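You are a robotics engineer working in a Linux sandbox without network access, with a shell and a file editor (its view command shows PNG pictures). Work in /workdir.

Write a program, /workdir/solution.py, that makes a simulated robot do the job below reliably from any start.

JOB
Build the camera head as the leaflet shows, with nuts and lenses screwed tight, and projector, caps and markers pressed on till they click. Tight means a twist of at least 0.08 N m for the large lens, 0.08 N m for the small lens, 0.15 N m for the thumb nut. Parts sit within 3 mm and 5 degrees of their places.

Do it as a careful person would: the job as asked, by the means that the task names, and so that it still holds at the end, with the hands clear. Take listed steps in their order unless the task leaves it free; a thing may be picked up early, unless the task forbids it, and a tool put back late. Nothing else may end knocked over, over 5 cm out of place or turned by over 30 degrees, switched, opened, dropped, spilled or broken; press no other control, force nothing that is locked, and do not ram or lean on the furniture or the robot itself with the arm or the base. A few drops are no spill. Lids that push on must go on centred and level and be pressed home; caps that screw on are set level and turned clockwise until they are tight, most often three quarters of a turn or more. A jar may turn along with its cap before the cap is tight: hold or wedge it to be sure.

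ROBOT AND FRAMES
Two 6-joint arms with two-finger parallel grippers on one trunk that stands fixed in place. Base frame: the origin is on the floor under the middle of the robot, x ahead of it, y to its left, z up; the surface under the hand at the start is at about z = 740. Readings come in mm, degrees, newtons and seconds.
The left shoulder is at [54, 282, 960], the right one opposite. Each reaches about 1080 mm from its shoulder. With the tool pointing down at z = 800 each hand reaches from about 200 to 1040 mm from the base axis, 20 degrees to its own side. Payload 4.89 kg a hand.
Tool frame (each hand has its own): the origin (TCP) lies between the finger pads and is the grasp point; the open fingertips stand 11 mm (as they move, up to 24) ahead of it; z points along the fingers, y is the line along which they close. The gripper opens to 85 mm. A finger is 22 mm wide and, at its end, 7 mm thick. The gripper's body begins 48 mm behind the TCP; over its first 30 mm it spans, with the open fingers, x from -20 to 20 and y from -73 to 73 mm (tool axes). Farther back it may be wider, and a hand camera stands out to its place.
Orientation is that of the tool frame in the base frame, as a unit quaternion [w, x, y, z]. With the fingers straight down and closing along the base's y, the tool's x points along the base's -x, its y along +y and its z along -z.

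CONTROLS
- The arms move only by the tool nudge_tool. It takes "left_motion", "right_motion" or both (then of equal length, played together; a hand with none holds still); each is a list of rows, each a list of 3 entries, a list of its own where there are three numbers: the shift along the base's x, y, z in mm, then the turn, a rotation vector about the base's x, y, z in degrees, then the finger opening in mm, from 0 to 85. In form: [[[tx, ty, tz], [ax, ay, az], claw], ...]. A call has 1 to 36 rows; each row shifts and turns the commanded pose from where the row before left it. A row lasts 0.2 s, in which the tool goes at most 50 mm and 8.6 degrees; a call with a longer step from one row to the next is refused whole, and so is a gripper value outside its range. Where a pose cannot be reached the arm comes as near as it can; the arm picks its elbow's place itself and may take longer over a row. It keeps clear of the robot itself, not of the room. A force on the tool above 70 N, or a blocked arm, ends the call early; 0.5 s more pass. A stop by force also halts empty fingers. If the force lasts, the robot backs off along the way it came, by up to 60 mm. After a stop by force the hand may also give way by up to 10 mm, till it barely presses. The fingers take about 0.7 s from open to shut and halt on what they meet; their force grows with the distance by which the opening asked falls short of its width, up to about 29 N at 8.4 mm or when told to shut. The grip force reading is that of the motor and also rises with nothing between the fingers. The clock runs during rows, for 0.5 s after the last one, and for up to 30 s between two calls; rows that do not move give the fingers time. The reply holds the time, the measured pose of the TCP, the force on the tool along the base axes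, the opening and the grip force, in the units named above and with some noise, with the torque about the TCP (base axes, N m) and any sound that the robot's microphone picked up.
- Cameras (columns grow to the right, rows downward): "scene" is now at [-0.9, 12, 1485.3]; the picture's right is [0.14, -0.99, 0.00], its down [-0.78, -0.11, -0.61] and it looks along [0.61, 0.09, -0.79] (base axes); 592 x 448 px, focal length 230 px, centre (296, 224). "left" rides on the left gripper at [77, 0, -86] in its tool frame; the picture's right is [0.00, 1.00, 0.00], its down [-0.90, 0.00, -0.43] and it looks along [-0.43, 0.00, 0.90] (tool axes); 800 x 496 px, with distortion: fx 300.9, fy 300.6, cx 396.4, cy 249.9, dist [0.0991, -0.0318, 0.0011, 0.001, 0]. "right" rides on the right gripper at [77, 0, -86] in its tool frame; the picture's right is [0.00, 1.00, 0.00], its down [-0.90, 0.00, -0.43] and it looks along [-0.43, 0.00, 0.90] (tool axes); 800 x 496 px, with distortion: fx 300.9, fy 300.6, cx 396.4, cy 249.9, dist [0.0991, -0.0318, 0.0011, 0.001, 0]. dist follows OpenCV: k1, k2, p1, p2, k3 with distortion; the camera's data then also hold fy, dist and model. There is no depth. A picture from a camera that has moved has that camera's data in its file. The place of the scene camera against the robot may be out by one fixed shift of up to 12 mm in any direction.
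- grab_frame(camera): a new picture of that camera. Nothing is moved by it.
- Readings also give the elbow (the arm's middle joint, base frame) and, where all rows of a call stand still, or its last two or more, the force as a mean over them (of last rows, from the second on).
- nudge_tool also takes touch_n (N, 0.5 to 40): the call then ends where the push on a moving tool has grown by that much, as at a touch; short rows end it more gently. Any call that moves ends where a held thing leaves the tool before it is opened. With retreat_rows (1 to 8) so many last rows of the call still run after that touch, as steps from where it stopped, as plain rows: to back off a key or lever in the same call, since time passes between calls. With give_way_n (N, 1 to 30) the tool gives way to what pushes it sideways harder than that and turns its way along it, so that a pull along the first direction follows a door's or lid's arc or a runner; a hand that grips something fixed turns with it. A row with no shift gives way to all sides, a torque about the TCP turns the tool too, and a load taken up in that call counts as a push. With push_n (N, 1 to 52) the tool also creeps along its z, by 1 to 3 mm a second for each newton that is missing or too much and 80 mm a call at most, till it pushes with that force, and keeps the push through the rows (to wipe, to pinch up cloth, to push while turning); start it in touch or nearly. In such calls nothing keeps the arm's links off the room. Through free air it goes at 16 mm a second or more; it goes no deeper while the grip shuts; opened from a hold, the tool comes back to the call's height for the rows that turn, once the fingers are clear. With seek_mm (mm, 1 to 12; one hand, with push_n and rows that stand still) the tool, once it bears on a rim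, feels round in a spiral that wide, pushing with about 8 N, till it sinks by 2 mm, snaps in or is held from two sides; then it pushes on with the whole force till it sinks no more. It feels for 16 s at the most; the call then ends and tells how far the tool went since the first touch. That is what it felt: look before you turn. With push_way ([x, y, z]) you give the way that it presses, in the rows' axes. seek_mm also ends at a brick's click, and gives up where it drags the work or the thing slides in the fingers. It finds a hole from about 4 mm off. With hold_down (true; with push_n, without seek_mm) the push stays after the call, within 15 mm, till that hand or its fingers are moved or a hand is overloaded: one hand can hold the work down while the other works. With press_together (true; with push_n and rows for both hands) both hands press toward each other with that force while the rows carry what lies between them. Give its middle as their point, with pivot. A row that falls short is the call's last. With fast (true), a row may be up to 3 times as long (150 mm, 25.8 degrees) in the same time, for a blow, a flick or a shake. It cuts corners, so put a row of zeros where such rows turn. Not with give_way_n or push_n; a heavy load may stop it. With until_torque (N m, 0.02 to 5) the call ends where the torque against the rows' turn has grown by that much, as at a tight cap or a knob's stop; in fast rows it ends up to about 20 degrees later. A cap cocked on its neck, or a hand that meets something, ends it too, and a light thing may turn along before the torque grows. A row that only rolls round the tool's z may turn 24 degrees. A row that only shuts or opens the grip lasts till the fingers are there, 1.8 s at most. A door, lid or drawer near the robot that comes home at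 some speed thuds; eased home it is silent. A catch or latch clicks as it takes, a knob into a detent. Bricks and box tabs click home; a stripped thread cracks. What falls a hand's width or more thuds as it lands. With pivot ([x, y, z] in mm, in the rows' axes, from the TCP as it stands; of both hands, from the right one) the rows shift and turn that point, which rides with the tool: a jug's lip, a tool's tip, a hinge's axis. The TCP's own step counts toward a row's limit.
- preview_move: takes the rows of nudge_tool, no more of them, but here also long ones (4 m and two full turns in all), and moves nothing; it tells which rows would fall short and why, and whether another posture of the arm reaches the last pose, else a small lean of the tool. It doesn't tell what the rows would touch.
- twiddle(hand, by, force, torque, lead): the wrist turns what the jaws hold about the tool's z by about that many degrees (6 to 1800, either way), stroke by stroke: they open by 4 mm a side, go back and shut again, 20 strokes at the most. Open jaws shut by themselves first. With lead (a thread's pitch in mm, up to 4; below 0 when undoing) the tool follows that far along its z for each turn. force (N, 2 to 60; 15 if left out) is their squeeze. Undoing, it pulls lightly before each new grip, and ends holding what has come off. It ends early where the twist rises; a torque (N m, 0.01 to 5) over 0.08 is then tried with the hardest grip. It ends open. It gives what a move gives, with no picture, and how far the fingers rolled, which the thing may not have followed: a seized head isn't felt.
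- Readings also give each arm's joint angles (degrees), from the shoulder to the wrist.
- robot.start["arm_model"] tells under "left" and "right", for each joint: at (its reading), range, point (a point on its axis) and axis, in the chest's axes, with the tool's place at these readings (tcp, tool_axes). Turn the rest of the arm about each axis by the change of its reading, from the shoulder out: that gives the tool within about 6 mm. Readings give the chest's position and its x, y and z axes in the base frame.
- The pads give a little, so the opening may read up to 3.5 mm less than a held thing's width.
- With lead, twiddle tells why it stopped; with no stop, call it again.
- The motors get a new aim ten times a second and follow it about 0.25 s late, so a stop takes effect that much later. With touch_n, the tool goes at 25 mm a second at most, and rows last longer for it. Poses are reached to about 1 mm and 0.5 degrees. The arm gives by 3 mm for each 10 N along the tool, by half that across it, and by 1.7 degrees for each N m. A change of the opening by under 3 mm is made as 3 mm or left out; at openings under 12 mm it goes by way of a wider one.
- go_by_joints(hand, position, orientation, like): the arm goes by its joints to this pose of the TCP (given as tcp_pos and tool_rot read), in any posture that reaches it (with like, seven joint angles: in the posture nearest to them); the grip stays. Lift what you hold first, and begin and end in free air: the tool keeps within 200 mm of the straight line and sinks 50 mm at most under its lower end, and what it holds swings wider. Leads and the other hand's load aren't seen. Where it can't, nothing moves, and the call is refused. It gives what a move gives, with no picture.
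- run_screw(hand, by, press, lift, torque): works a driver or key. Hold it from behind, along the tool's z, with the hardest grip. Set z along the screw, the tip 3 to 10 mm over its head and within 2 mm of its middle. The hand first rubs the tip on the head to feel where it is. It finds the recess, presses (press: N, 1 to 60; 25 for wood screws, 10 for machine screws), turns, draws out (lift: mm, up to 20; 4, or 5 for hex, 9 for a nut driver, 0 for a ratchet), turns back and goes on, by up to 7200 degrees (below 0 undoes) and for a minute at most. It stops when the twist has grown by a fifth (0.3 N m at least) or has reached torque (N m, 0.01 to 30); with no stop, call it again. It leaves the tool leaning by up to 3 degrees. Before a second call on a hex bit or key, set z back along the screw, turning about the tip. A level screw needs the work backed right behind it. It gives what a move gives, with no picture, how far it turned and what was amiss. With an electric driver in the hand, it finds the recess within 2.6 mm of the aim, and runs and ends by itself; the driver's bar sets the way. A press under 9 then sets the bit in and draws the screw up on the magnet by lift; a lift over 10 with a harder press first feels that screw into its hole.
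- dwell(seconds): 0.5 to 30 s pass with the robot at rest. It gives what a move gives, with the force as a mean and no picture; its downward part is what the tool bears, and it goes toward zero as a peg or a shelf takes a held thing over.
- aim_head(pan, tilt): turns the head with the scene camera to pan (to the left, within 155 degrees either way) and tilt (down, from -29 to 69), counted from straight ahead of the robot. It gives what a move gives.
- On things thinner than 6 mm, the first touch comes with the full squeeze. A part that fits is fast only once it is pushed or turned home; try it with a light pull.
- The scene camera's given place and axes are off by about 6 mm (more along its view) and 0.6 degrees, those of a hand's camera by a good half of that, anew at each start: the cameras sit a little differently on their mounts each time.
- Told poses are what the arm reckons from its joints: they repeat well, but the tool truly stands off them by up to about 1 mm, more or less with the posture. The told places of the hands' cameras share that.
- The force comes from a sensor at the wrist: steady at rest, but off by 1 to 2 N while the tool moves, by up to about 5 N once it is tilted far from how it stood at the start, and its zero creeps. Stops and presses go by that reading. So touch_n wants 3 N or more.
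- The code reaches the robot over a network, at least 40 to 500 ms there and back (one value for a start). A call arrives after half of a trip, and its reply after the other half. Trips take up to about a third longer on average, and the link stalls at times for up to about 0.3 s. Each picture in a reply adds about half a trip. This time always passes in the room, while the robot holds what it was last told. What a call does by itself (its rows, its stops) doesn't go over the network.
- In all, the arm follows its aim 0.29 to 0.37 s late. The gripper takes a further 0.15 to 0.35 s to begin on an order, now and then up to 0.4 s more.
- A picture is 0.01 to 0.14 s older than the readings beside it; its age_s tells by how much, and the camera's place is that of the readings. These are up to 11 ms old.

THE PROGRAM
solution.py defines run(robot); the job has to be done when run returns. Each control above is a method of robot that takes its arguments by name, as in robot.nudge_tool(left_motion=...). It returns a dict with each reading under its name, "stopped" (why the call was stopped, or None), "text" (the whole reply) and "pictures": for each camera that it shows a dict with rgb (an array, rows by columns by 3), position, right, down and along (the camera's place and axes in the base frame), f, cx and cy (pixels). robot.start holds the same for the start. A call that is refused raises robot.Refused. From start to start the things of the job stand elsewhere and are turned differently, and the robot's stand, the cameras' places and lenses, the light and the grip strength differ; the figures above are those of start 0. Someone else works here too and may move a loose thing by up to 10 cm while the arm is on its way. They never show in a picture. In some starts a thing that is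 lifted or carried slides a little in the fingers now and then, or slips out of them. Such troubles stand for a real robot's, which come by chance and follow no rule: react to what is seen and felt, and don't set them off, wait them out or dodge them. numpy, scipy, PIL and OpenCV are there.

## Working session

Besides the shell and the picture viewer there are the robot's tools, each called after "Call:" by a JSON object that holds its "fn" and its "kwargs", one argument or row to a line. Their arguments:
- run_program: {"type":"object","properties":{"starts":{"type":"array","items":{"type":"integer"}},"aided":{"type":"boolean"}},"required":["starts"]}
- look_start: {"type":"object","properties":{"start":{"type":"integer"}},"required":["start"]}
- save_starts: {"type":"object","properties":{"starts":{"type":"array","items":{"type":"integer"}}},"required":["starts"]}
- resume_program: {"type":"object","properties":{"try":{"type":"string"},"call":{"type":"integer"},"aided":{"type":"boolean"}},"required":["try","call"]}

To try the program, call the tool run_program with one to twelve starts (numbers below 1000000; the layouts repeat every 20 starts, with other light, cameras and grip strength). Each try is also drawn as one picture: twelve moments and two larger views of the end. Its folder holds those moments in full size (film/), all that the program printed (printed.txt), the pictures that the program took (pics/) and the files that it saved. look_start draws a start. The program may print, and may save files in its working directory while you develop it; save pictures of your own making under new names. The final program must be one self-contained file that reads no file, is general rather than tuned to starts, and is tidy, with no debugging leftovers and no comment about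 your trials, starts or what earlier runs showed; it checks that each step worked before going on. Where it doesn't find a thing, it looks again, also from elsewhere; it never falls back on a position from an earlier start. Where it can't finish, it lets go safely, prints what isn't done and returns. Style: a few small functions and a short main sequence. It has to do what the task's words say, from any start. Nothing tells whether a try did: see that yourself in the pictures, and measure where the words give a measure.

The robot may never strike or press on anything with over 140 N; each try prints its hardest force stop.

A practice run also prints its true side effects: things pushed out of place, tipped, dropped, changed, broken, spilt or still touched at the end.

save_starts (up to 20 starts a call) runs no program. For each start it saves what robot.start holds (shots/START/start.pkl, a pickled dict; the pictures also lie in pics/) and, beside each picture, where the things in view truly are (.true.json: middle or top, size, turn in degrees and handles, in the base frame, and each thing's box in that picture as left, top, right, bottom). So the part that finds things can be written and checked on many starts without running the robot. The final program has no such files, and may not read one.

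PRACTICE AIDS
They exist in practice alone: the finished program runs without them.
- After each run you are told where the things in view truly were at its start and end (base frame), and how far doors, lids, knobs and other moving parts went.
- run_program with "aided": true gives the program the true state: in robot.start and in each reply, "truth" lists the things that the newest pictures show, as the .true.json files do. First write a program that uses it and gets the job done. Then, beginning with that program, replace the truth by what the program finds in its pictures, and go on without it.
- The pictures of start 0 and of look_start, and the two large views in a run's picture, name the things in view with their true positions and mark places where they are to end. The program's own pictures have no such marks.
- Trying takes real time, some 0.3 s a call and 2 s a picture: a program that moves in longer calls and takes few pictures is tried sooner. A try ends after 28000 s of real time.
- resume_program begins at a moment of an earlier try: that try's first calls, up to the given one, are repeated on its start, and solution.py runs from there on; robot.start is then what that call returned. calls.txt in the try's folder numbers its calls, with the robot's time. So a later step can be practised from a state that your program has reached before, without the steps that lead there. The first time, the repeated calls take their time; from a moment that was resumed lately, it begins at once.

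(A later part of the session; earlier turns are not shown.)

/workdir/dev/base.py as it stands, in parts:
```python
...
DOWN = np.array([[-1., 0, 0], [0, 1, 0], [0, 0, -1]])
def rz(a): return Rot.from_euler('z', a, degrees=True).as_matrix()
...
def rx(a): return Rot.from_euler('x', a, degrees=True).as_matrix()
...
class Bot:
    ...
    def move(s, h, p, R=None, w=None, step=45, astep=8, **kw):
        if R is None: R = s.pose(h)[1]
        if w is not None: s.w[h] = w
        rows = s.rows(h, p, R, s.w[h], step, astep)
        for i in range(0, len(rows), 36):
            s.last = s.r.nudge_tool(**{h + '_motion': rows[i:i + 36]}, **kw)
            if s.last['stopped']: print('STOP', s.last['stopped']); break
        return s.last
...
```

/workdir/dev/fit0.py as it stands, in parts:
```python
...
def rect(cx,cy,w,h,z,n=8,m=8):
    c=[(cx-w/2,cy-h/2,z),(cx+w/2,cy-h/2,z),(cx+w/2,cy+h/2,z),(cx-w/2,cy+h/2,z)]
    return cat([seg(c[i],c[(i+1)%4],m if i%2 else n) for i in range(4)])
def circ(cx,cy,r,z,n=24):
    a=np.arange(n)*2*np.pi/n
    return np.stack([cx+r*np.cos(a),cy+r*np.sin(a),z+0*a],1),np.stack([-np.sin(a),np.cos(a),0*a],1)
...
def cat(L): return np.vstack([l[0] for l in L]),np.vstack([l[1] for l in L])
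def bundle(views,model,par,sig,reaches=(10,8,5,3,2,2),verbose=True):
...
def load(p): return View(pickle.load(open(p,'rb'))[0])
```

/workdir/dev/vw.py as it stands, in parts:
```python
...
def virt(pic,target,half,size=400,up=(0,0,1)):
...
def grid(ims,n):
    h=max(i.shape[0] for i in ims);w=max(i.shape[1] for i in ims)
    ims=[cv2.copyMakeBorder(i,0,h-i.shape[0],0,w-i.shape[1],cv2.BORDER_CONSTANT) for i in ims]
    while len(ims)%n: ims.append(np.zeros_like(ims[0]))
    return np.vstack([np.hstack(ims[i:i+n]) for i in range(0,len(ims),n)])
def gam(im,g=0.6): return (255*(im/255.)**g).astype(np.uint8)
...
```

```bash
cd /workdir; cat > dev/g2.py <<'EOF'
import sys;sys.path.insert(0,'dev')
from fit0 import *
def model(p,eye):
    L=[rect(0,0,p['L'],p['W'],0,40,14),circ(0,0,p['hr'],0)]
    for s in (-1,1):
        L+=[rect(s*p['px'],0,p['pw'],p['pw'],0),rect(s*p['lx'],p['ly'],p['lw'],p['lh'],0,10,5)]
    return cat(L)
for st in sys.argv[1:]:
  F=[x for x in pickle.load(open(f'runs/{st}/truth.pkl','rb')) if 'frame' in x['name']][0];print(F['centre'],F['yaw'])
  for h in 'lr':
    views=[load(f'runs/{st}/c{h}{k}.pkl') for k in range(5)]
    par=dict(x=F['centre'][0],y=F['centre'][1],z=761,yaw=F['yaw'],rx=0,ry=0,L=240,W=88,hr=10.4,px=54,pw=30,lx=50,ly=-34,lw=32,lh=14,**{f'c{i}':0 for i in range(10)})
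    sig=dict(x=5,y=5,z=5,yaw=2,c0=3,c1=3,c2=3,c3=1,c4=1,c5=1)
    p,P=bundle(views,model,par,sig,verbose=False)
    p,P=bundle(views,model,p,sig,(2,))
    print({k:round(float(v),2) for k,v in p.items() if k in sig})
    sig2=dict(sig,c6=.01,c7=2,c8=2,c9=.02)
    q,P=bundle(views,model,p,sig2,(2,))
    print({k:round(float(v),3) for k,v in q.items() if k in sig2})
    # per-view planar pose with that calibration
    for v in views:
        q,_=bundle([v],model,p,dict(x=3,y=3,z=3,yaw=1),(2,),False)
        q2,_=bundle([v],model,p,dict(x=3,y=3,z=3,yaw=1,rx=1,ry=1),(2,),True)
        print('   ',[round(q[k]-p[k],2) for k in ('x','y','z','yaw')],[round(q2[k]-p[k],2) for k in ('x','y','z','yaw','rx','ry')])
EOF
python3 dev/g2.py 006_start0 006_start6 | sed 's/np.float64//g'
```

```text
[624.0, 75.0, 767.0] -89.0
2 1162 med 0.352
{'x': 624.01, 'y': 74.87, 'z': 762.69, 'yaw': -89.37, 'c0': 2.29, 'c1': 1.65, 'c2': 1.08, 'c3': -0.56, 'c4': -0.0, 'c5': -0.17}
2 1162 med 0.312
{'x': 623.981, 'y': 74.804, 'z': 762.778, 'yaw': -89.05, 'c0': 1.477, 'c1': 1.567, 'c2': 1.77, 'c3': 0.038, 'c4': 0.029, 'c5': -0.452, 'c6': -0.004, 'c7': -1.501, 'c8': -3.548, 'c9': 0.005}
2 250 med 0.289
    [(0.05), (-0.06), (-0.2), (0.08)] [(0.1), (-0.07), (-0.33), (0.06), (-0.86), (0.05)]
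2 213 med 0.266
    [(-0.01), (-0.04), (0.1), (-0.09)] [(-0.04), (-0.16), (-0.21), (-0.14), (-0.05), (0.64)]
2 224 med 0.234
    [(0.01), (-0.09), (0.02), (0.0)] [(0.01), (-0.07), (0.02), (0.01), (0.05), (-0.02)]
2 221 med 0.26
    [(0.01), (0.13), (0.04), (-0.0)] [(0.01), (0.12), (0.04), (-0.01), (0.04), (0.02)]
2 254 med 0.377
    [(0.01), (0.05), (0.09), (-0.0)] [(0.03), (-0.09), (0.13), (-0.03), (-0.1), (0.16)]
2 1173 med 0.375
{'x': 624.74, 'y': 74.16, 'z': 763.63, 'yaw': -88.7, 'c0': 2.08, 'c1': -0.09, 'c2': -5.81, 'c3': 0.15, 'c4': 0.43, 'c5': -0.3}
2 1173 med 0.351
{'x': 624.734, 'y': 74.127, 'z': 763.662, 'yaw': -88.889, 'c0': 2.344, 'c1': 0.036, 'c2': -4.543, 'c3': 0.815, 'c4': 0.227, 'c5': -0.155, 'c6': -0.004, 'c7': -0.58, 'c8': -3.424, 'c9': 0.002}
2 249 med 0.295
    [(-0.01), (0.07), (-0.05), (-0.01)] [(0.01), (0.3), (-0.02), (-0.05), (-0.65), (-0.28)]
2 216 med 0.385
    [(0.09), (-0.41), (-0.03), (-0.07)] [(0.2), (-0.46), (-0.03), (-0.05), (-0.57), (0.27)]
2 217 med 0.398
    [(0.03), (-0.03), (0.53), (-0.03)] [(0.08), (-0.05), (0.73), (-0.05), (0.53), (0.08)]
2 247 med 0.236
    [(0.03), (0.0), (-0.04), (-0.01)] [(0.08), (0.02), (-0.07), (-0.0), (0.13), (0.0)]
2 244 med 0.37
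    [(0.01), (0.26), (0.34), (0.04)] [(0.04), (0.38), (0.29), (0.02), (-0.2), (-0.12)]
[725.0, 49.0, 767.0] 6.0
2 1058 med 0.363
{'x': 723.74, 'y': 47.95, 'z': 760.91, 'yaw': 6.21, 'c0': 3.09, 'c1': -0.68, 'c2': 2.88, 'c3': 0.39, 'c4': -0.28, 'c5': -0.15}
2 1058 med 0.338
{'x': 723.719, 'y': 47.929, 'z': 760.791, 'yaw': 6.3, 'c0': 3.193, 'c1': -0.227, 'c2': 2.237, 'c3': 0.522, 'c4': -0.222, 'c5': -0.244, 'c6': 0.003, 'c7': 0.42, 'c8': 0.116, 'c9': 0.007}
2 218 med 0.341
    [(0.14), (0.04), (-0.36), (-0.04)] [(0.08), (0.11), (-0.32), (-0.04), (-0.72), (-0.01)]
2 251 med 0.341
    [(0.14), (-0.09), (0.23), (-0.05)] [(0.2), (-0.07), (0.26), (-0.03), (-0.37), (0.1)]
2 204 med 0.317
    [(-0.04), (0.07), (0.13), (0.0)] [(0.0), (0.07), (0.21), (0.01), (0.04), (0.14)]
2 203 med 0.295
    [(-0.01), (-0.07), (0.06), (-0.05)] [(0.01), (-0.05), (0.08), (-0.04), (-0.12), (0.04)]
2 182 med 0.203
    [(-0.01), (-0.02), (-0.04), (0.05)] [(0.08), (-0.01), (-0.17), (0.03), (-0.12), (0.38)]
2 1054 med 0.36
{'x': 723.93, 'y': 48.84, 'z': 762.16, 'yaw': 4.91, 'c0': -2.15, 'c1': 2.83, 'c2': 1.28, 'c3': 0.14, 'c4': -0.71, 'c5': 0.82}
2 1056 med 0.369
{'x': 723.922, 'y': 48.862, 'z': 762.095, 'yaw': 4.857, 'c0': -2.071, 'c1': 2.844, 'c2': 0.469, 'c3': 0.202, 'c4': -0.665, 'c5': 0.877, 'c6': 0.005, 'c7': 0.386, 'c8': -0.302, 'c9': 0.004}
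2 216 med 0.457
    [(-0.02), (-0.14), (-0.1), (-0.03)] [(0.11), (0.09), (-0.16), (-0.14), (-1.8), (0.04)]
2 248 med 0.325
    [(0.29), (-0.02), (0.59), (0.03)] [(0.37), (0.04), (0.55), (0.03), (-0.39), (0.13)]
2 173 med 0.255
    [(0.07), (-0.14), (-0.6), (0.16)] [(0.08), (-0.15), (-0.51), (0.16), (0.12), (0.09)]
2 233 med 0.252
    [(-0.02), (-0.01), (0.01), (-0.05)] [(0.01), (0.02), (0.0), (-0.03), (0.39), (0.13)]
2 186 med 0.315
    [(-0.13), (0.01), (-0.23), (0.07)] [(-0.12), (0.04), (-0.19), (0.07), (-0.17), (-0.03)]
```

```bash
cd /workdir; cat > dev/e4.py <<'EOF'
def run(robot):
    b = Bot(robot)
    def shot(h, n):
        r = robot.grab_frame(camera=h)
        pic = dict(r['pictures'][h]); pic['all'] = {k: v for k, v in b.last.items() if k not in ('pictures', 'truth')}
        pickle.dump((pic, None), open(n + '.pkl', 'wb'))
    def brief(r, h='left'): return (r['time_s'], r[h + '_tcp_pos'], r[h + '_ft_force'], r[h + '_width'], r['stopped'])
    def touch(name, p, z0, R, w, n=20):
        b.move('left', [p[0], p[1], 850], R, w)
        b.move('left', [p[0], p[1], z0], R, w)
        r = b.last = robot.nudge_tool(left_motion=[[[0, 0, -0.6], [0, 0, 0], w]] * n, touch_n=3)
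        print(name, brief(r))
        r = b.last = robot.nudge_tool(left_motion=[[[0, 0, -0.5], [0, 0, 0], w]] + [[[0, 0, 0], [0, 0, 0], w]] * 3)
        print('    ', brief(r))
        b.move('left', [p[0], p[1], 850], R, w)
    F = lambda x, y: np.array([624, 74.9, 0]) + rz(-89.3) @ [x, y, 0]
    for w in (85, 60, 40, 22, 0):
        touch(f'table w{w}', (450, 200), 740 + 11 + (85 - w) * 0.1 + 11, DOWN, w, 30)
    R = rz(0.7) @ DOWN
    touch('top', F(0, -30), 792, R, 0)
    touch('pocket', F(54, 0), 782, R, 0, 30)
    touch('pin', F(28, 36), 804, R, 0)
    touch('stud', F(105, 0), 825, R, 0)
    touch('standoff', F(94, 0), 810, R, 0)
    b.move('left', [550, 100, 950], DOWN, 85)
    b.move('right', [550, -100, 1050], rx(45) @ rz(-90) @ DOWN)
    for w in (85, 60, 40, 20, 0):
        b.move('left', [550, 100, 950], DOWN, w); b.last = robot.dwell(seconds=1); shot('right', f'side{w}'); shot('left', f'own{w}')
    b.move('left', [550, 100, 950], rz(90) @ DOWN, 85); shot('right', 'front85')
    b.move('left', [550, 100, 950], rz(90) @ DOWN, 20); b.last = robot.dwell(seconds=1); shot('right', 'front20')
    b.move('left', [550, 100, 950], rz(-90) @ DOWN, 20); shot('right', 'back20')
EOF
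cat dev/base.py dev/e4.py > solution.py
```

```text
(no output)
```

Call:
{"fn": "run_program", "kwargs": {
  "starts": [0],
  "aided": true
}}

```text
start 0: the program ran to its end; ended at 119 s after 79 calls; force stops 0; side effects: none; picture: runs/007_start0/film.png
truly, at the start (base frame, mm): camera head frame middle [624.0, 75.0, 767.0], turned -89.0 degrees; blue camera middle [534.0, 290.0, 768.0], turned 25.0 degrees; red camera middle [725.0, 39.0, 760.0], turned 8.0 degrees; clamp plate middle [658.0, -230.0, 761.0], turned -90.0 degrees; large lens middle [782.0, 378.0, 760.0], turned 97.0 degrees; large lens cap middle [643.0, 489.0, 745.0], turned 121.0 degrees; small lens middle [459.0, 108.0, 756.0], turned 133.0 degrees; small lens cap middle [761.0, 181.0, 745.0], turned -139.0 degrees; dot projector middle [708.0, 357.0, 758.0], turned -170.0 degrees; thumb nut middle [801.0, -114.0, 747.0], turned 70.0 degrees; thumb nut middle [362.0, 52.0, 747.0], turned -23.0 degrees; tracking marker middle [523.0, 59.0, 748.0], turned 53.0 degrees; tracking marker middle [740.0, -17.0, 748.0], turned 120.0 degrees; tracking marker middle [524.0, 6.0, 748.0], turned 47.0 degrees; parts board middle [630.0, 335.0, 746.0], turned -90.0 degrees; parts board middle [596.0, -231.0, 748.0], turned -90.0 degrees
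truly, at the end (base frame, mm): camera head frame middle [624.0, 75.0, 767.0], turned -89.0 degrees; blue camera middle [534.0, 290.0, 768.0], turned 25.0 degrees; red camera middle [725.0, 39.0, 760.0], turned 8.0 degrees; clamp plate middle [658.0, -230.0, 761.0], turned -90.0 degrees; large lens middle [782.0, 378.0, 760.0], turned 97.0 degrees; large lens cap middle [643.0, 489.0, 745.0], turned 121.0 degrees; small lens middle [459.0, 108.0, 756.0], turned 133.0 degrees; small lens cap middle [761.0, 181.0, 745.0], turned -139.0 degrees; dot projector middle [708.0, 357.0, 758.0], turned -170.0 degrees; thumb nut middle [801.0, -114.0, 747.0], turned 70.0 degrees; thumb nut middle [362.0, 52.0, 747.0], turned -23.0 degrees; tracking marker middle [523.0, 59.0, 748.0], turned 53.0 degrees; tracking marker middle [740.0, -17.0, 748.0], turned 120.0 degrees; tracking marker middle [524.0, 6.0, 748.0], turned 47.0 degrees; parts board middle [630.0, 335.0, 746.0], turned -90.0 degrees; parts board middle [596.0, -231.0, 748.0], turned -90.0 degrees
orce on the tool changed by as much as was asked; the commanded pose now lies on the row's line, as far along as the tool got")
     (17.8, [450.1, 200.6, 758.7], [0.5, -0.5, 0.9], 60.5, None)
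table w40 (24.1, [449.9, 200.6, 762.3], [0.3, -0.1, 1.8], 40.6, "stopped in row 9 (left hand): the force on the tool changed by as much as was asked; the commanded pose now lies on the row's line, as far along as the tool got")
     (25.6, [449.9, 200.6, 762.3], [0.3, 0.0, 1.7], 40.6, None)
table w22 (31.8, [449.6, 200.8, 763.5], [0.9, -0.1, 1.3], 22.2, "stopped in row 10 (left hand): the force on the tool changed by as much as was asked; the commanded pose now lies on the row's line, as far along as the tool got")
     (33.3, [449.6, 200.8, 763.5], [0.9, -0.2, 1.3], 22.2, None)
table w0 (40.3, [449.7, 199.8, 763.6], [0.5, -0.3, 1.4], 0.0, "stopped in row 14 (left hand): the force on the tool changed by as much as was asked; the commanded pose now lies on the row's line, as far along as the tool got")
     (41.8, [449.7, 199.8, 763.6], [0.5, -0.4, 1.7], 0.0, None)
top (50.6, [594.0, 73.9, 785.5], [0.5, 0.6, 0.5], 0.0, "stopped in row 14 (left hand): the force on the tool changed by as much as was asked; the commanded pose now lies on the row's line, as far along as the tool got")
     (52.2, [594.0, 73.9, 785.5], [0.7, 0.4, 0.0], 0.0, None)
pocket (60.0, [624.7, 21.0, 773.5], [0.8, 0.2, 0.9], 0.0, "stopped in row 20 (left hand): the force on the tool changed by as much as was asked; the commanded pose now lies on the row's line, as far along as the tool got")
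     (61.5, [624.7, 21.0, 773.6], [0.3, 0.2, 0.8], 0.0, None)
pin (68.9, [660.3, 47.9, 795.4], [0.4, -0.1, 0.9], 0.0, "stopped in row 19 (left hand): the force on the tool changed by as much as was asked; the commanded pose now lies on the row's line, as far along as the tool got")
     (70.3, [660.3, 47.9, 795.4], [0.1, -0.1, 1.0], 0.0, None)
stud (77.4, [625.5, -30.2, 818.5], [0.1, -0.5, -0.1], 0.0, "stopped in row 17 (left hand): the force on the tool changed by as much as was asked; the commanded pose now lies on the row's line, as far along as the tool got")
     (78.9, [625.5, -30.3, 818.5], [-0.3, -0.9, -0.1], 0.0, None)
standoff (83.0, [625.0, -19.4, 812.4], [0.5, 0.0, 1.7], 0.0, "stopped in row 4 (left hand): the force on the tool changed by as much as was asked; the commanded pose now lies on the row's line, as far along as the tool got")
     (84.5, [625.0, -19.4, 812.4], [-0.1, 0.2, 3.3], 0.0, None)
```

```bash
cd /workdir; head -4 runs/007_start0/printed.txt | cut -c1-100; python3 -c "
import sys;sys.path.insert(0,'dev')
from vw import *
ims=[gam(virt(load(f'runs/007_start0/{n}.pkl'),(550,100,1030),130,520),0.45) for n in ('side85','front85','front20')]
ims+=[gam(cv2.resize(load(f'runs/007_start0/own{w}.pkl')['rgb'][236:,140:660,::-1],None,fx=1,fy=1),0.45) for w in (85,40,20)]
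cv2.imwrite('view/a.png',np.vstack([np.hstack(ims[:3]),np.hstack(ims[3:])]))
"
```

```text
table w85 (7.8, [449.8, 200.6, 750.4], [0.7, 0.0, 1.0], 85.0, "stopped in row 21 (left hand): the fo
     (9.3, [449.8, 200.6, 750.4], [0.5, 0.1, 0.5], 85.0, None)
table w60 (16.3, [450.1, 200.6, 758.7], [0.5, -0.6, 1.0], 60.5, "stopped in row 13 (left hand): the 
     (17.8, [450.1, 200.6, 758.7], [0.5, -0.5, 0.9], 60.5, None)
```

View /workdir/view/a.png

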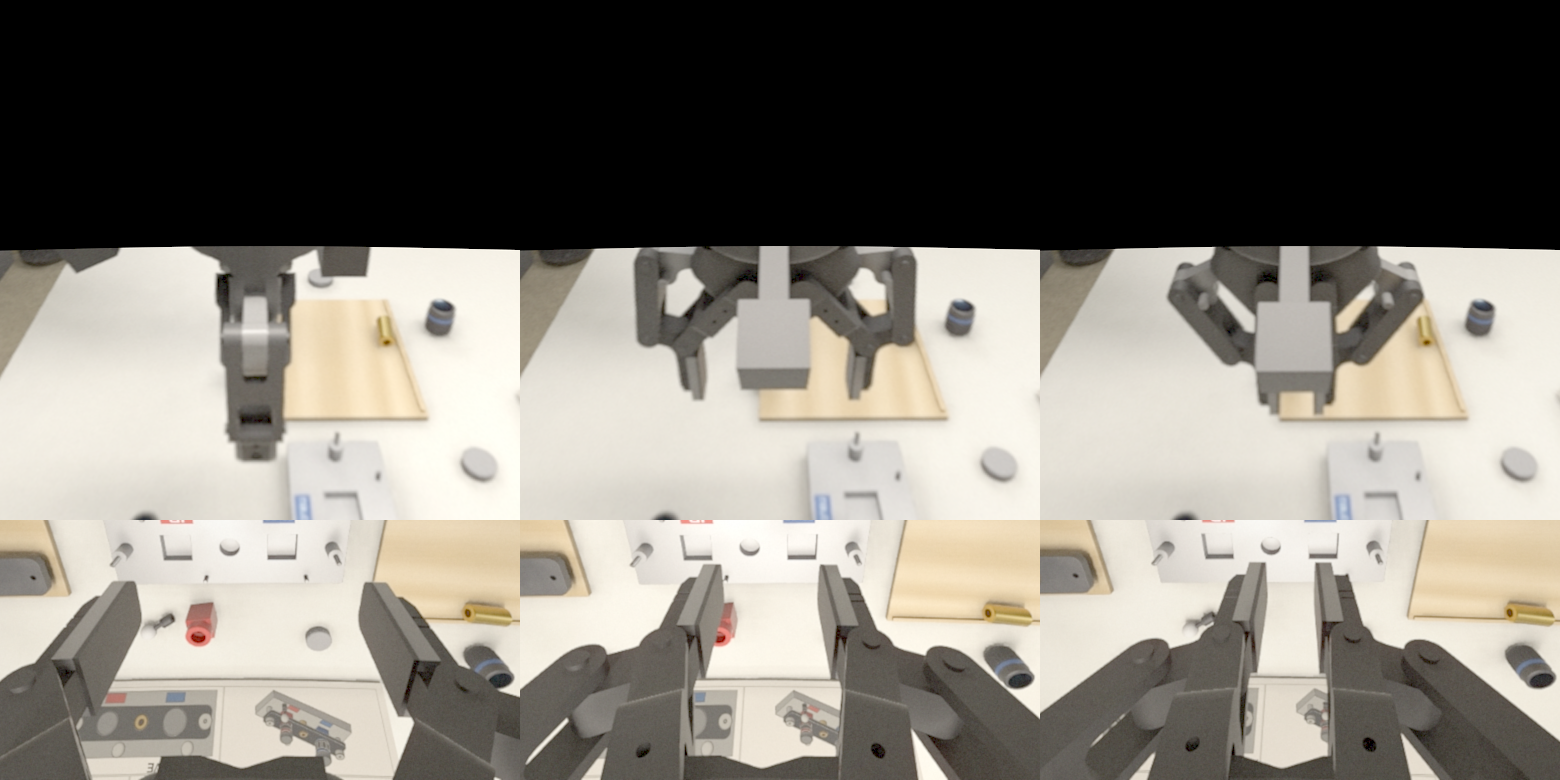

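```bash
cd /workdir
cat dev/base.py dev/e3.py > solution.py
```

```text
(no output)
```

Call:
{"fn": "run_program", "kwargs": {
  "starts": [1,3,8,9,12,14,15,16,18],
  "aided": true
}}

```text
start 1: the program ran to its end; ended at 66 s after 47 calls; force stops 0; side effects: none; picture: runs/008_start1/film.png
truly, at the start (base frame, mm): camera head frame middle [731.0, 39.0, 767.0], turned -10.0 degrees; blue camera middle [855.0, -75.0, 760.0], turned -7.0 degrees; red camera middle [872.0, 156.0, 760.0], turned -55.0 degrees; clamp plate middle [796.0, -261.0, 761.0], turned -92.0 degrees; large lens middle [742.0, 213.0, 768.0], turned -81.0 degrees; large lens cap middle [563.0, 99.0, 745.0], turned -21.0 degrees; small lens middle [806.0, 243.0, 764.0], turned -147.0 degrees; small lens cap middle [654.0, 251.0, 751.0], turned -166.0 degrees; dot projector middle [538.0, -19.0, 750.0], turned -4.0 degrees; thumb nut middle [611.0, -222.0, 747.0], turned -22.0 degrees; thumb nut middle [703.0, -78.0, 747.0], turned 163.0 degrees; tracking marker middle [600.0, -305.0, 748.0], turned 27.0 degrees; tracking marker middle [875.0, -182.0, 748.0], turned 123.0 degrees; tracking marker middle [862.0, -250.0, 748.0], turned 3.0 degrees; parts board middle [734.0, -259.0, 748.0], turned -92.0 degrees; parts board middle [756.0, 305.0, 746.0], turned -85.0 degrees
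truly, at the end (base frame, mm): camera head frame middle [731.0, 39.0, 767.0], turned -10.0 degrees; blue camera middle [855.0, -75.0, 760.0], turned -7.0 degrees; red camera middle [872.0, 156.0, 760.0], turned -55.0 degrees; clamp plate middle [796.0, -261.0, 761.0], turned -92.0 degrees; large lens middle [742.0, 213.0, 768.0], turned -81.0 degrees; large lens cap middle [563.0, 99.0, 745.0], turned -21.0 degrees; small lens middle [806.0, 243.0, 764.0], turned -147.0 degrees; small lens cap middle [654.0, 251.0, 751.0], turned -166.0 degrees; dot projector middle [538.0, -19.0, 750.0], turned -4.0 degrees; thumb nut middle [611.0, -222.0, 747.0], turned -22.0 degrees; thumb nut middle [703.0, -78.0, 747.0], turned 163.0 degrees; tracking marker middle [600.0, -305.0, 748.0], turned 27.0 degrees; tracking marker middle [875.0, -182.0, 748.0], turned 123.0 degrees; tracking marker middle [862.0, -250.0, 748.0], turned 3.0 degrees; parts board middle [756.0, 305.0, 746.0], turned -85.0 degrees; parts board middle [734.0, -259.0, 748.0], turned -92.0 degrees

start 3: the program ran to its end; ended at 62 s after 47 calls; force stops 0; side effects: none; picture: runs/008_start3/film.png
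truly, at the start (base frame, mm): camera head frame middle [745.0, 182.0, 767.0], turned -17.0 degrees; blue camera middle [743.0, 291.0, 768.0], turned 81.0 degrees; red camera middle [680.0, 464.0, 768.0], turned 69.0 degrees; clamp plate middle [799.0, -153.0, 761.0], turned -95.0 degrees; large lens middle [700.0, 66.0, 760.0], turned -14.0 degrees; large lens cap middle [649.0, 581.0, 745.0], turned 90.0 degrees; small lens middle [628.0, 306.0, 764.0], turned 165.0 degrees; small lens cap middle [807.0, 541.0, 745.0], turned -18.0 degrees; dot projector middle [690.0, 327.0, 758.0], turned 157.0 degrees; thumb nut middle [581.0, 105.0, 747.0], turned -150.0 degrees; thumb nut middle [756.0, 74.0, 747.0], turned -117.0 degrees; tracking marker middle [567.0, -152.0, 748.0], turned -84.0 degrees; tracking marker middle [589.0, -209.0, 748.0], turned -108.0 degrees; tracking marker middle [757.0, 11.0, 748.0], turned -25.0 degrees; parts board middle [738.0, -148.0, 748.0], turned -95.0 degrees; parts board middle [708.0, 384.0, 746.0], turned -86.0 degrees
truly, at the end (base frame, mm): camera head frame middle [745.0, 182.0, 767.0], turned -17.0 degrees; blue camera middle [743.0, 291.0, 768.0], turned 81.0 degrees; red camera middle [680.0, 464.0, 768.0], turned 69.0 degrees; clamp plate middle [799.0, -153.0, 761.0], turned -95.0 degrees; large lens middle [700.0, 66.0, 760.0], turned -14.0 degrees; large lens cap middle [649.0, 581.0, 745.0], turned 90.0 degrees; small lens middle [628.0, 306.0, 764.0], turned 165.0 degrees; small lens cap middle [807.0, 541.0, 745.0], turned -18.0 degrees; dot projector middle [690.0, 327.0, 758.0], turned 157.0 degrees; thumb nut middle [756.0, 74.0, 747.0], turned -117.0 degrees; tracking marker middle [567.0, -152.0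, 748.0], turned -84.0 degrees; tracking marker middle [589.0, -209.0, 748.0], turned -108.0 degrees; tracking marker middle [757.0, 11.0, 748.0], turned -25.0 degrees; parts board middle [708.0, 384.0, 746.0], turned -86.0 degrees

start 8: the program ran to its end; ended at 64 s after 47 calls; force stops 0; side effects: none; picture: runs/008_start8/film.png
truly, at the start (base frame, mm): camera head frame middle [573.0, 9.0, 767.0], turned 40.0 degrees; blue camera middle [868.0, 267.0, 760.0], turned 88.0 degrees; red camera middle [752.0, 226.0, 768.0], turned 83.0 degrees; clamp plate middle [742.0, -295.0, 761.0], turned -90.0 degrees; large lens middle [547.0, 409.0, 760.0], turned 167.0 degrees; large lens cap middle [668.0, 198.0, 753.0], turned 149.0 degrees; small lens middle [498.0, 187.0, 756.0], turned 112.0 degrees; small lens cap middle [573.0, 269.0, 751.0], turned -153.0 degrees; dot projector middle [837.0, 157.0, 750.0], turned -34.0 degrees; thumb nut middle [753.0, 74.0, 747.0], turned -161.0 degrees; thumb nut middle [826.0, -205.0, 747.0], turned -88.0 degrees; tracking marker middle [623.0, -261.0, 756.0], turned -170.0 degrees; tracking marker middle [790.0, -78.0, 748.0], turned 57.0 degrees; tracking marker middle [541.0, -192.0, 748.0], turned -33.0 degrees; parts board middle [680.0, 235.0, 746.0], turned -90.0 degrees; parts board middle [680.0, -295.0, 748.0], turned -90.0 degrees
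truly, at the end (base frame, mm): camera head frame middle [573.0, 9.0, 767.0], turned 40.0 degrees; blue camera middle [868.0, 267.0, 760.0], turned 88.0 degrees; red camera middle [752.0, 226.0, 768.0], turned 83.0 degrees; clamp plate middle [742.0, -295.0, 761.0], turned -90.0 degrees; large lens middle [547.0, 409.0, 760.0], turned 167.0 degrees; large lens cap middle [668.0, 198.0, 753.0], turned 149.0 degrees; small lens middle [498.0, 187.0, 756.0], turned 112.0 degrees; small lens cap middle [573.0, 269.0, 751.0], turned -153.0 degrees; dot projector middle [837.0, 157.0, 750.0], turned -34.0 degrees; thumb nut middle [753.0, 74.0, 747.0], turned -161.0 degrees; tracking marker middle [623.0, -261.0, 756.0], turned -170.0 degrees; tracking marker middle [790.0, -78.0, 748.0], turned 57.0 degrees; tracking marker middle [541.0, -192.0, 748.0], turned -33.0 degrees; parts board middle [680.0, -295.0, 748.0], turned -90.0 degrees; parts board middle [680.0, 235.0, 746.0], turned -90.0 degrees

start 9: the program ran to its end; ended at 63 s after 47 calls; force stops 0; side effects: none; picture: runs/008_start9/film.png
truly, at the start (base frame, mm): camera head frame middle [684.0, 3.0, 767.0], turned -3.0 degrees; blue camera middle [636.0, 288.0, 768.0], turned 82.0 degrees; red camera middle [640.0, 113.0, 760.0], turned 36.0 degrees; clamp plate middle [742.0, -245.0, 761.0], turned -90.0 degrees; large lens middle [482.0, 118.0, 760.0], turned 32.0 degrees; large lens cap middle [531.0, 310.0, 753.0], turned -124.0 degrees; small lens middle [720.0, 162.0, 756.0], turned -169.0 degrees; small lens cap middle [775.0, 374.0, 745.0], turned 168.0 degrees; dot projector middle [471.0, 50.0, 750.0], turned -143.0 degrees; thumb nut middle [683.0, -78.0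, 747.0], turned 99.0 degrees; thumb nut middle [517.0, -119.0, 747.0], turned -81.0 degrees; tracking marker middle [845.0, -216.0, 748.0], turned 75.0 degrees; tracking marker middle [592.0, -456.0, 748.0], turned 47.0 degrees; tracking marker middle [776.0, -86.0, 748.0], turned 58.0 degrees; parts board middle [680.0, -245.0, 748.0], turned -90.0 degrees; parts board middle [566.0, 313.0, 746.0], turned -98.0 degrees
truly, at the end (base frame, mm): camera head frame middle [684.0, 3.0, 767.0], turned -3.0 degrees; blue camera middle [636.0, 288.0, 768.0], turned 82.0 degrees; red camera middle [640.0, 113.0, 760.0], turned 36.0 degrees; clamp plate middle [742.0, -245.0, 761.0], turned -90.0 degrees; large lens middle [482.0, 118.0, 760.0], turned 32.0 degrees; large lens cap middle [531.0, 310.0, 753.0], turned -124.0 degrees; small lens middle [720.0, 162.0, 756.0], turned -169.0 degrees; small lens cap middle [775.0, 374.0, 745.0], turned 168.0 degrees; dot projector middle [471.0, 50.0, 750.0], turned -143.0 degrees; thumb nut middle [683.0, -78.0, 747.0], turned 99.0 degrees; thumb nut middle [517.0, -119.0, 747.0], turned -81.0 degrees; tracking marker middle [845.0, -216.0, 748.0], turned 75.0 degrees; tracking marker middle [592.0, -456.0, 748.0], turned 47.0 degrees; tracking marker middle [776.0, -86.0, 748.0], turned 58.0 degrees; parts board middle [566.0, 313.0, 746.0], turned -98.0 degrees; parts board middle [680.0, -245.0, 748.0], turned -90.0 degrees

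start 12: the program ran to its end; ended at 63 s after 47 calls; force stops 0; side effects: none; picture: runs/008_start12/film.png
truly, at the start (base frame, mm): camera head frame middle [627.0, -40.0, 767.0], turned 176.0 degrees; blue camera middle [600.0, 60.0, 760.0], turned 75.0 degrees; red camera middle [581.0, 164.0, 760.0], turned -25.0 degrees; clamp plate middle [810.0, -265.0, 761.0], turned -87.0 degrees; large lens middle [669.0, 52.0, 760.0], turned -4.0 degrees; large lens cap middle [912.0, 229.0, 745.0], turned -20.0 degrees; small lens middle [808.0, -36.0, 756.0], turned -11.0 degrees; small lens cap middle [669.0, 343.0, 751.0], turned -66.0 degrees; dot projector middle [822.0, 79.0, 750.0], turned 72.0 degrees; thumb nut middle [573.0, -309.0, 747.0], turned 108.0 degrees; thumb nut middle [514.0, -287.0, 747.0], turned -77.0 degrees; tracking marker middle [593.0, -170.0, 748.0], turned 20.0 degrees; tracking marker middle [700.0, -163.0, 756.0], turned -173.0 degrees; tracking marker middle [782.0, -91.0, 748.0], turned 36.0 degrees; parts board middle [748.0, -268.0, 748.0], turned -87.0 degrees; parts board middle [730.0, 235.0, 746.0], turned -90.0 degrees
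truly, at the end (base frame, mm): camera head frame middle [627.0, -40.0, 767.0], turned 176.0 degrees; blue camera middle [600.0, 60.0, 760.0], turned 75.0 degrees; red camera middle [581.0, 164.0, 760.0], turned -25.0 degrees; clamp plate middle [810.0, -265.0, 761.0], turned -87.0 degrees; large lens middle [669.0, 52.0, 760.0], turned -4.0 degrees; large lens cap middle [912.0, 229.0, 745.0], turned -20.0 degrees; small lens middle [808.0, -36.0, 756.0], turned -11.0 degrees; small lens cap middle [669.0, 343.0, 751.0], turned -66.0 degrees; dot projector middle [822.0, 79.0, 750.0], turned 72.0 degrees; thumb nut middle [573.0, -309.0, 747.0], turned 108.0 degrees; thumb nut middle [514.0, -287.0, 747.0], turned -77.0 degrees; tracking marker middle [593.0, -170.0, 748.0], turned 20.0 degrees; tracking marker middle [700.0, -163.0, 756.0], turned -173.0 degrees; tracking marker middle [782.0, -91.0, 748.0], turned 36.0 degrees; parts board middle [748.0, -268.0, 748.0], turned -87.0 degrees; parts board middle [730.0, 235.0, 746.0], turned -90.0 degrees

start 14: the program ran to its end; ended at 69 s after 47 calls; force stops 0; side effects: none; picture: runs/008_start14/film.png
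truly, at the start (base frame, mm): camera head frame middle [770.0, 80.0, 767.0], turned -90.0 degrees; blue camera middle [699.0, 482.0, 760.0], turned -111.0 degrees; red camera middle [587.0, 192.0, 760.0], turned 103.0 degrees; clamp plate middle [794.0, -227.0, 761.0], turned -99.0 degrees; large lens middle [611.0, 409.0, 760.0], turned 116.0 degrees; large lens cap middle [925.0, 446.0, 745.0], turned 16.0 degrees; small lens middle [798.0, 311.0, 764.0], turned 89.0 degrees; small lens cap middle [738.0, 342.0, 753.0], turned 62.0 degrees; dot projector middle [922.0, 179.0, 750.0], turned -180.0 degrees; thumb nut middle [848.0, 123.0, 747.0], turned -63.0 degrees; thumb nut middle [890.0, -120.0, 747.0], turned -129.0 degrees; tracking marker middle [633.0, -5.0, 748.0], turned 7.0 degrees; tracking marker middle [879.0, 19.0, 748.0], turned -58.0 degrees; tracking marker middle [725.0, -301.0, 756.0], turned 42.0 degrees; parts board middle [733.0, -218.0, 748.0], turned -99.0 degrees; parts board middle [780.0, 335.0, 746.0], turned -90.0 degrees
truly, at the end (base frame, mm): camera head frame middle [770.0, 80.0, 767.0], turned -90.0 degrees; blue camera middle [699.0, 482.0, 760.0], turned -111.0 degrees; red camera middle [587.0, 192.0, 760.0], turned 103.0 degrees; clamp plate middle [794.0, -227.0, 761.0], turned -99.0 degrees; large lens middle [611.0, 409.0, 760.0], turned 116.0 degrees; large lens cap middle [925.0, 446.0, 745.0], turned 16.0 degrees; small lens middle [798.0, 311.0, 764.0], turned 89.0 degrees; small lens cap middle [738.0, 342.0, 753.0], turned 62.0 degrees; dot projector middle [922.0, 179.0, 750.0], turned -180.0 degrees; thumb nut middle [848.0, 123.0, 747.0], turned -63.0 degrees; thumb nut middle [890.0, -120.0, 747.0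], turned -129.0 degrees; tracking marker middle [633.0, -5.0, 748.0], turned 7.0 degrees; tracking marker middle [879.0, 19.0, 748.0], turned -58.0 degrees; tracking marker middle [725.0, -301.0, 756.0], turned 42.0 degrees; parts board middle [780.0, 335.0, 746.0], turned -90.0 degrees; parts board middle [733.0, -218.0, 748.0], turned -99.0 degrees

start 15: the program ran to its end; ended at 65 s after 47 calls; force stops 0; side effects: none; picture: runs/008_start15/film.png
truly, at the start (base frame, mm): camera head frame middle [672.0, 31.0, 767.0], turned -87.0 degrees; blue camera middle [871.0, 340.0, 754.0], turned 0.0 degrees; red camera middle [479.0, 206.0, 760.0], turned -162.0 degrees; clamp plate middle [742.0, -245.0, 761.0], turned -90.0 degrees; large lens middle [794.0, 372.0, 768.0], turned 169.0 degrees; large lens cap middle [657.0, 377.0, 753.0], turned -126.0 degrees; small lens middle [775.0, -64.0, 756.0], turned -178.0 degrees; small lens cap middle [574.0, 114.0, 745.0], turned 90.0 degrees; dot projector middle [576.0, 16.0, 750.0], turned -101.0 degrees; thumb nut middle [762.0, 104.0, 747.0], turned 3.0 degrees; thumb nut middle [665.0, -435.0, 747.0], turned 106.0 degrees; tracking marker middle [661.0, -199.0, 756.0], turned -109.0 degrees; tracking marker middle [832.0, -237.0, 748.0], turned -16.0 degrees; tracking marker middle [541.0, -87.0, 748.0], turned 88.0 degrees; parts board middle [680.0, -245.0, 748.0], turned -90.0 degrees; parts board middle [722.0, 319.0, 746.0], turned -95.0 degrees
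truly, at the end (base frame, mm): camera head frame middle [672.0, 31.0, 767.0], turned -87.0 degrees; blue camera middle [871.0, 340.0, 754.0], turned 0.0 degrees; red camera middle [479.0, 206.0, 760.0], turned -162.0 degrees; clamp plate middle [742.0, -245.0, 761.0], turned -90.0 degrees; large lens middle [794.0, 372.0, 768.0], turned 169.0 degrees; large lens cap middle [657.0, 377.0, 753.0], turned -126.0 degrees; small lens middle [775.0, -64.0, 756.0], turned -178.0 degrees; small lens cap middle [574.0, 114.0, 745.0], turned 90.0 degrees; dot projector middle [576.0, 16.0, 750.0], turned -101.0 degrees; thumb nut middle [762.0, 104.0, 747.0], turned 3.0 degrees; thumb nut middle [665.0, -435.0, 747.0], turned 106.0 degrees; tracking marker middle [661.0, -199.0, 756.0], turned -109.0 degrees; tracking marker middle [832.0, -237.0, 748.0], turned -16.0 degrees; tracking marker middle [541.0, -87.0, 748.0], turned 88.0 degrees; parts board middle [722.0, 319.0, 746.0], turned -95.0 degrees; parts board middle [680.0, -245.0, 748.0], turned -90.0 degrees

start 16: the program ran to its end; ended at 71 s after 47 calls; force stops 0; side effects: none; picture: runs/008_start16/film.png
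truly, at the start (base frame, mm): camera head frame middle [809.0, -71.0, 767.0], turned -88.0 degrees; blue camera middle [793.0, 348.0, 754.0], turned 116.0 degrees; red camera middle [725.0, 253.0, 768.0], turned -112.0 degrees; clamp plate middle [847.0, -366.0, 761.0], turned -101.0 degrees; large lens middle [952.0, -78.0, 760.0], turned -58.0 degrees; large lens cap middle [795.0, 225.0, 753.0], turned 137.0 degrees; small lens middle [616.0, -57.0, 756.0], turned -136.0 degrees; small lens cap middle [618.0, 77.0, 745.0], turned -43.0 degrees; dot projector middle [1098.0, 235.0, 750.0], turned -71.0 degrees; thumb nut middle [714.0, -15.0, 747.0], turned 156.0 degrees; tracking marker middle [915.0, 6.0, 748.0], turned -5.0 degrees; tracking marker middle [702.0, -143.0, 748.0], turned 151.0 degrees; tracking marker middle [608.0, -366.0, 748.0], turned -169.0 degrees; parts board middle [786.0, -354.0, 748.0], turned -101.0 degrees; parts board middle [801.0, 214.0, 746.0], turned -88.0 degrees
truly, at the end (base frame, mm): camera head frame middle [809.0, -71.0, 767.0], turned -88.0 degrees; blue camera middle [793.0, 348.0, 754.0], turned 116.0 degrees; red camera middle [725.0, 253.0, 768.0], turned -112.0 degrees; clamp plate middle [847.0, -366.0, 761.0], turned -101.0 degrees; large lens middle [952.0, -78.0, 760.0], turned -58.0 degrees; large lens cap middle [795.0, 225.0, 753.0], turned 137.0 degrees; small lens middle [616.0, -57.0, 756.0], turned -136.0 degrees; small lens cap middle [618.0, 77.0, 745.0], turned -43.0 degrees; dot projector middle [1098.0, 235.0, 750.0], turned -71.0 degrees; thumb nut middle [714.0, -15.0, 747.0], turned 156.0 degrees; tracking marker middle [915.0, 6.0, 748.0], turned -5.0 degrees; tracking marker middle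 [702.0, -143.0, 748.0], turned 151.0 degrees; tracking marker middle [608.0, -366.0, 748.0], turned -169.0 degrees; parts board middle [786.0, -354.0, 748.0], turned -101.0 degrees

start 18: the program ran to its end; ended at 90 s after 47 calls; force stops 0; side effects: none; picture: runs/008_start18/film.png
truly, at the start (base frame, mm): camera head frame middle [865.0, -9.0, 767.0], turned 59.0 degrees; blue camera middle [863.0, 331.0, 768.0], turned 173.0 degrees; red camera middle [989.0, 309.0, 760.0], turned -104.0 degrees; clamp plate middle [859.0, -356.0, 761.0], turned -104.0 degrees; large lens middle [1003.0, 368.0, 760.0], turned -49.0 degrees; large lens cap middle [626.0, 160.0, 745.0], turned 160.0 degrees; small lens middle [698.0, 97.0, 756.0], turned 35.0 degrees; small lens cap middle [764.0, 282.0, 753.0], turned -37.0 degrees; dot projector middle [720.0, 373.0, 750.0], turned 103.0 degrees; thumb nut middle [753.0, -311.0, 755.0], turned -27.0 degrees; thumb nut middle [708.0, -100.0, 747.0], turned -97.0 degrees; tracking marker middle [947.0, -258.0, 748.0], turned -106.0 degrees; tracking marker middle [660.0, -439.0, 748.0], turned -145.0 degrees; tracking marker middle [570.0, -426.0, 748.0], turned -123.0 degrees; parts board middle [798.0, -341.0, 748.0], turned -104.0 degrees; parts board middle [830.0, 235.0, 746.0], turned -90.0 degrees
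truly, at the end (base frame, mm): camera head frame middle [865.0, -9.0, 767.0], turned 59.0 degrees; blue camera middle [863.0, 331.0, 768.0], turned 173.0 degrees; red camera middle [989.0, 309.0, 760.0], turned -104.0 degrees; clamp plate middle [859.0, -356.0, 761.0], turned -104.0 degrees; large lens middle [1003.0, 368.0, 760.0], turned -49.0 degrees; large lens cap middle [626.0, 160.0, 745.0], turned 160.0 degrees; small lens middle [698.0, 97.0, 756.0], turned 35.0 degrees; small lens cap middle [764.0, 282.0, 753.0], turned -37.0 degrees; dot projector middle [720.0, 373.0, 750.0], turned 103.0 degrees; thumb nut middle [753.0, -311.0, 755.0], turned -27.0 degrees; thumb nut middle [708.0, -100.0, 747.0], turned -97.0 degrees; tracking marker middle [947.0, -258.0, 748.0], turned -106.0 degrees; tracking marker middle [660.0, -439.0, 748.0], turned -145.0 degrees; tracking marker middle [570.0, -426.0, 748.0], turned -123.0 degrees; parts board middle [798.0, -341.0, 748.0], turned -104.0 degrees
```

```bash
cd /workdir; python3 -c "
import sys;sys.path.insert(0,'dev')
from vw import *
ims=[load(f'runs/008_start16/{n}.pkl')['rgb'][:,:,::-1] for n in ('sl3','sl4','sr3')]+[cv2.resize(cv2.imread('shots/16/pics/000_scene.png')[60:308,100:500],None,fx=2,fy=2,interpolation=cv2.INTER_CUBIC)]
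cv2.imwrite('view/a.png',grid(ims,2))
import glob
for f in sorted(glob.glob('runs/00[68]*/truth.pkl')):
    T=pickle.load(open(f,'rb'));print(f,len(T),[(t['centre'],t['yaw'],t['size']) for t in T if t['name']=='leaflet'],[t['centre'] for t in T if t['name']=='thumb nut'])
"
```

```text
runs/006_start0/truth.pkl 17 [([932.0, 60.0, 873.0], -90.0, [420.0, 193.0, 265.0])] [[801.0, -114.0, 747.0], [362.0, 52.0, 747.0]]
runs/006_start6/truth.pkl 17 [([1117.0, 46.0, 873.0], -92.0, [420.0, 193.0, 265.0])] [[977.0, 2.0, 747.0], [655.0, -155.0, 747.0]]
runs/008_start1/truth.pkl 17 [([1019.0, 130.0, 873.0], -94.0, [420.0, 193.0, 265.0])] [[611.0, -222.0, 747.0], [703.0, -78.0, 747.0]]
runs/008_start12/truth.pkl 17 [([1032.0, -84.0, 873.0], -75.0, [420.0, 193.0, 265.0])] [[573.0, -309.0, 747.0], [514.0, -287.0, 747.0]]
runs/008_start14/truth.pkl 17 [([1082.0, 45.0, 873.0], -101.0, [420.0, 193.0, 265.0])] [[848.0, 123.0, 747.0], [890.0, -120.0, 747.0]]
runs/008_start15/truth.pkl 17 [([970.0, -31.0, 873.0], -88.0, [420.0, 193.0, 265.0])] [[762.0, 104.0, 747.0], [665.0, -435.0, 747.0]]
runs/008_start16/truth.pkl 17 [([1115.0, -64.0, 873.0], -85.0, [420.0, 193.0, 265.0])] [[714.0, -15.0, 747.0], [909.0, -148.0, 747.0]]
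runs/008_start18/truth.pkl 17 [([1100.0, 25.0, 873.0], -96.0, [420.0, 193.0, 265.0])] [[753.0, -311.0, 755.0], [708.0, -100.0, 747.0]]
runs/008_start3/truth.pkl 17 [([1021.0, 169.0, 873.0], -82.0, [420.0, 193.0, 265.0])] [[581.0, 105.0, 747.0], [756.0, 74.0, 747.0]]
runs/008_start8/truth.pkl 17 [([987.0, -21.0, 873.0], -94.0, [420.0, 193.0, 265.0])] [[753.0, 74.0, 747.0], [826.0, -205.0, 747.0]]
runs/008_start9/truth.pkl 17 [([958.0, 20.0, 873.0], -90.0, [420.0, 193.0, 265.0])] [[683.0, -78.0, 747.0], [517.0, -119.0, 747.0]]
```

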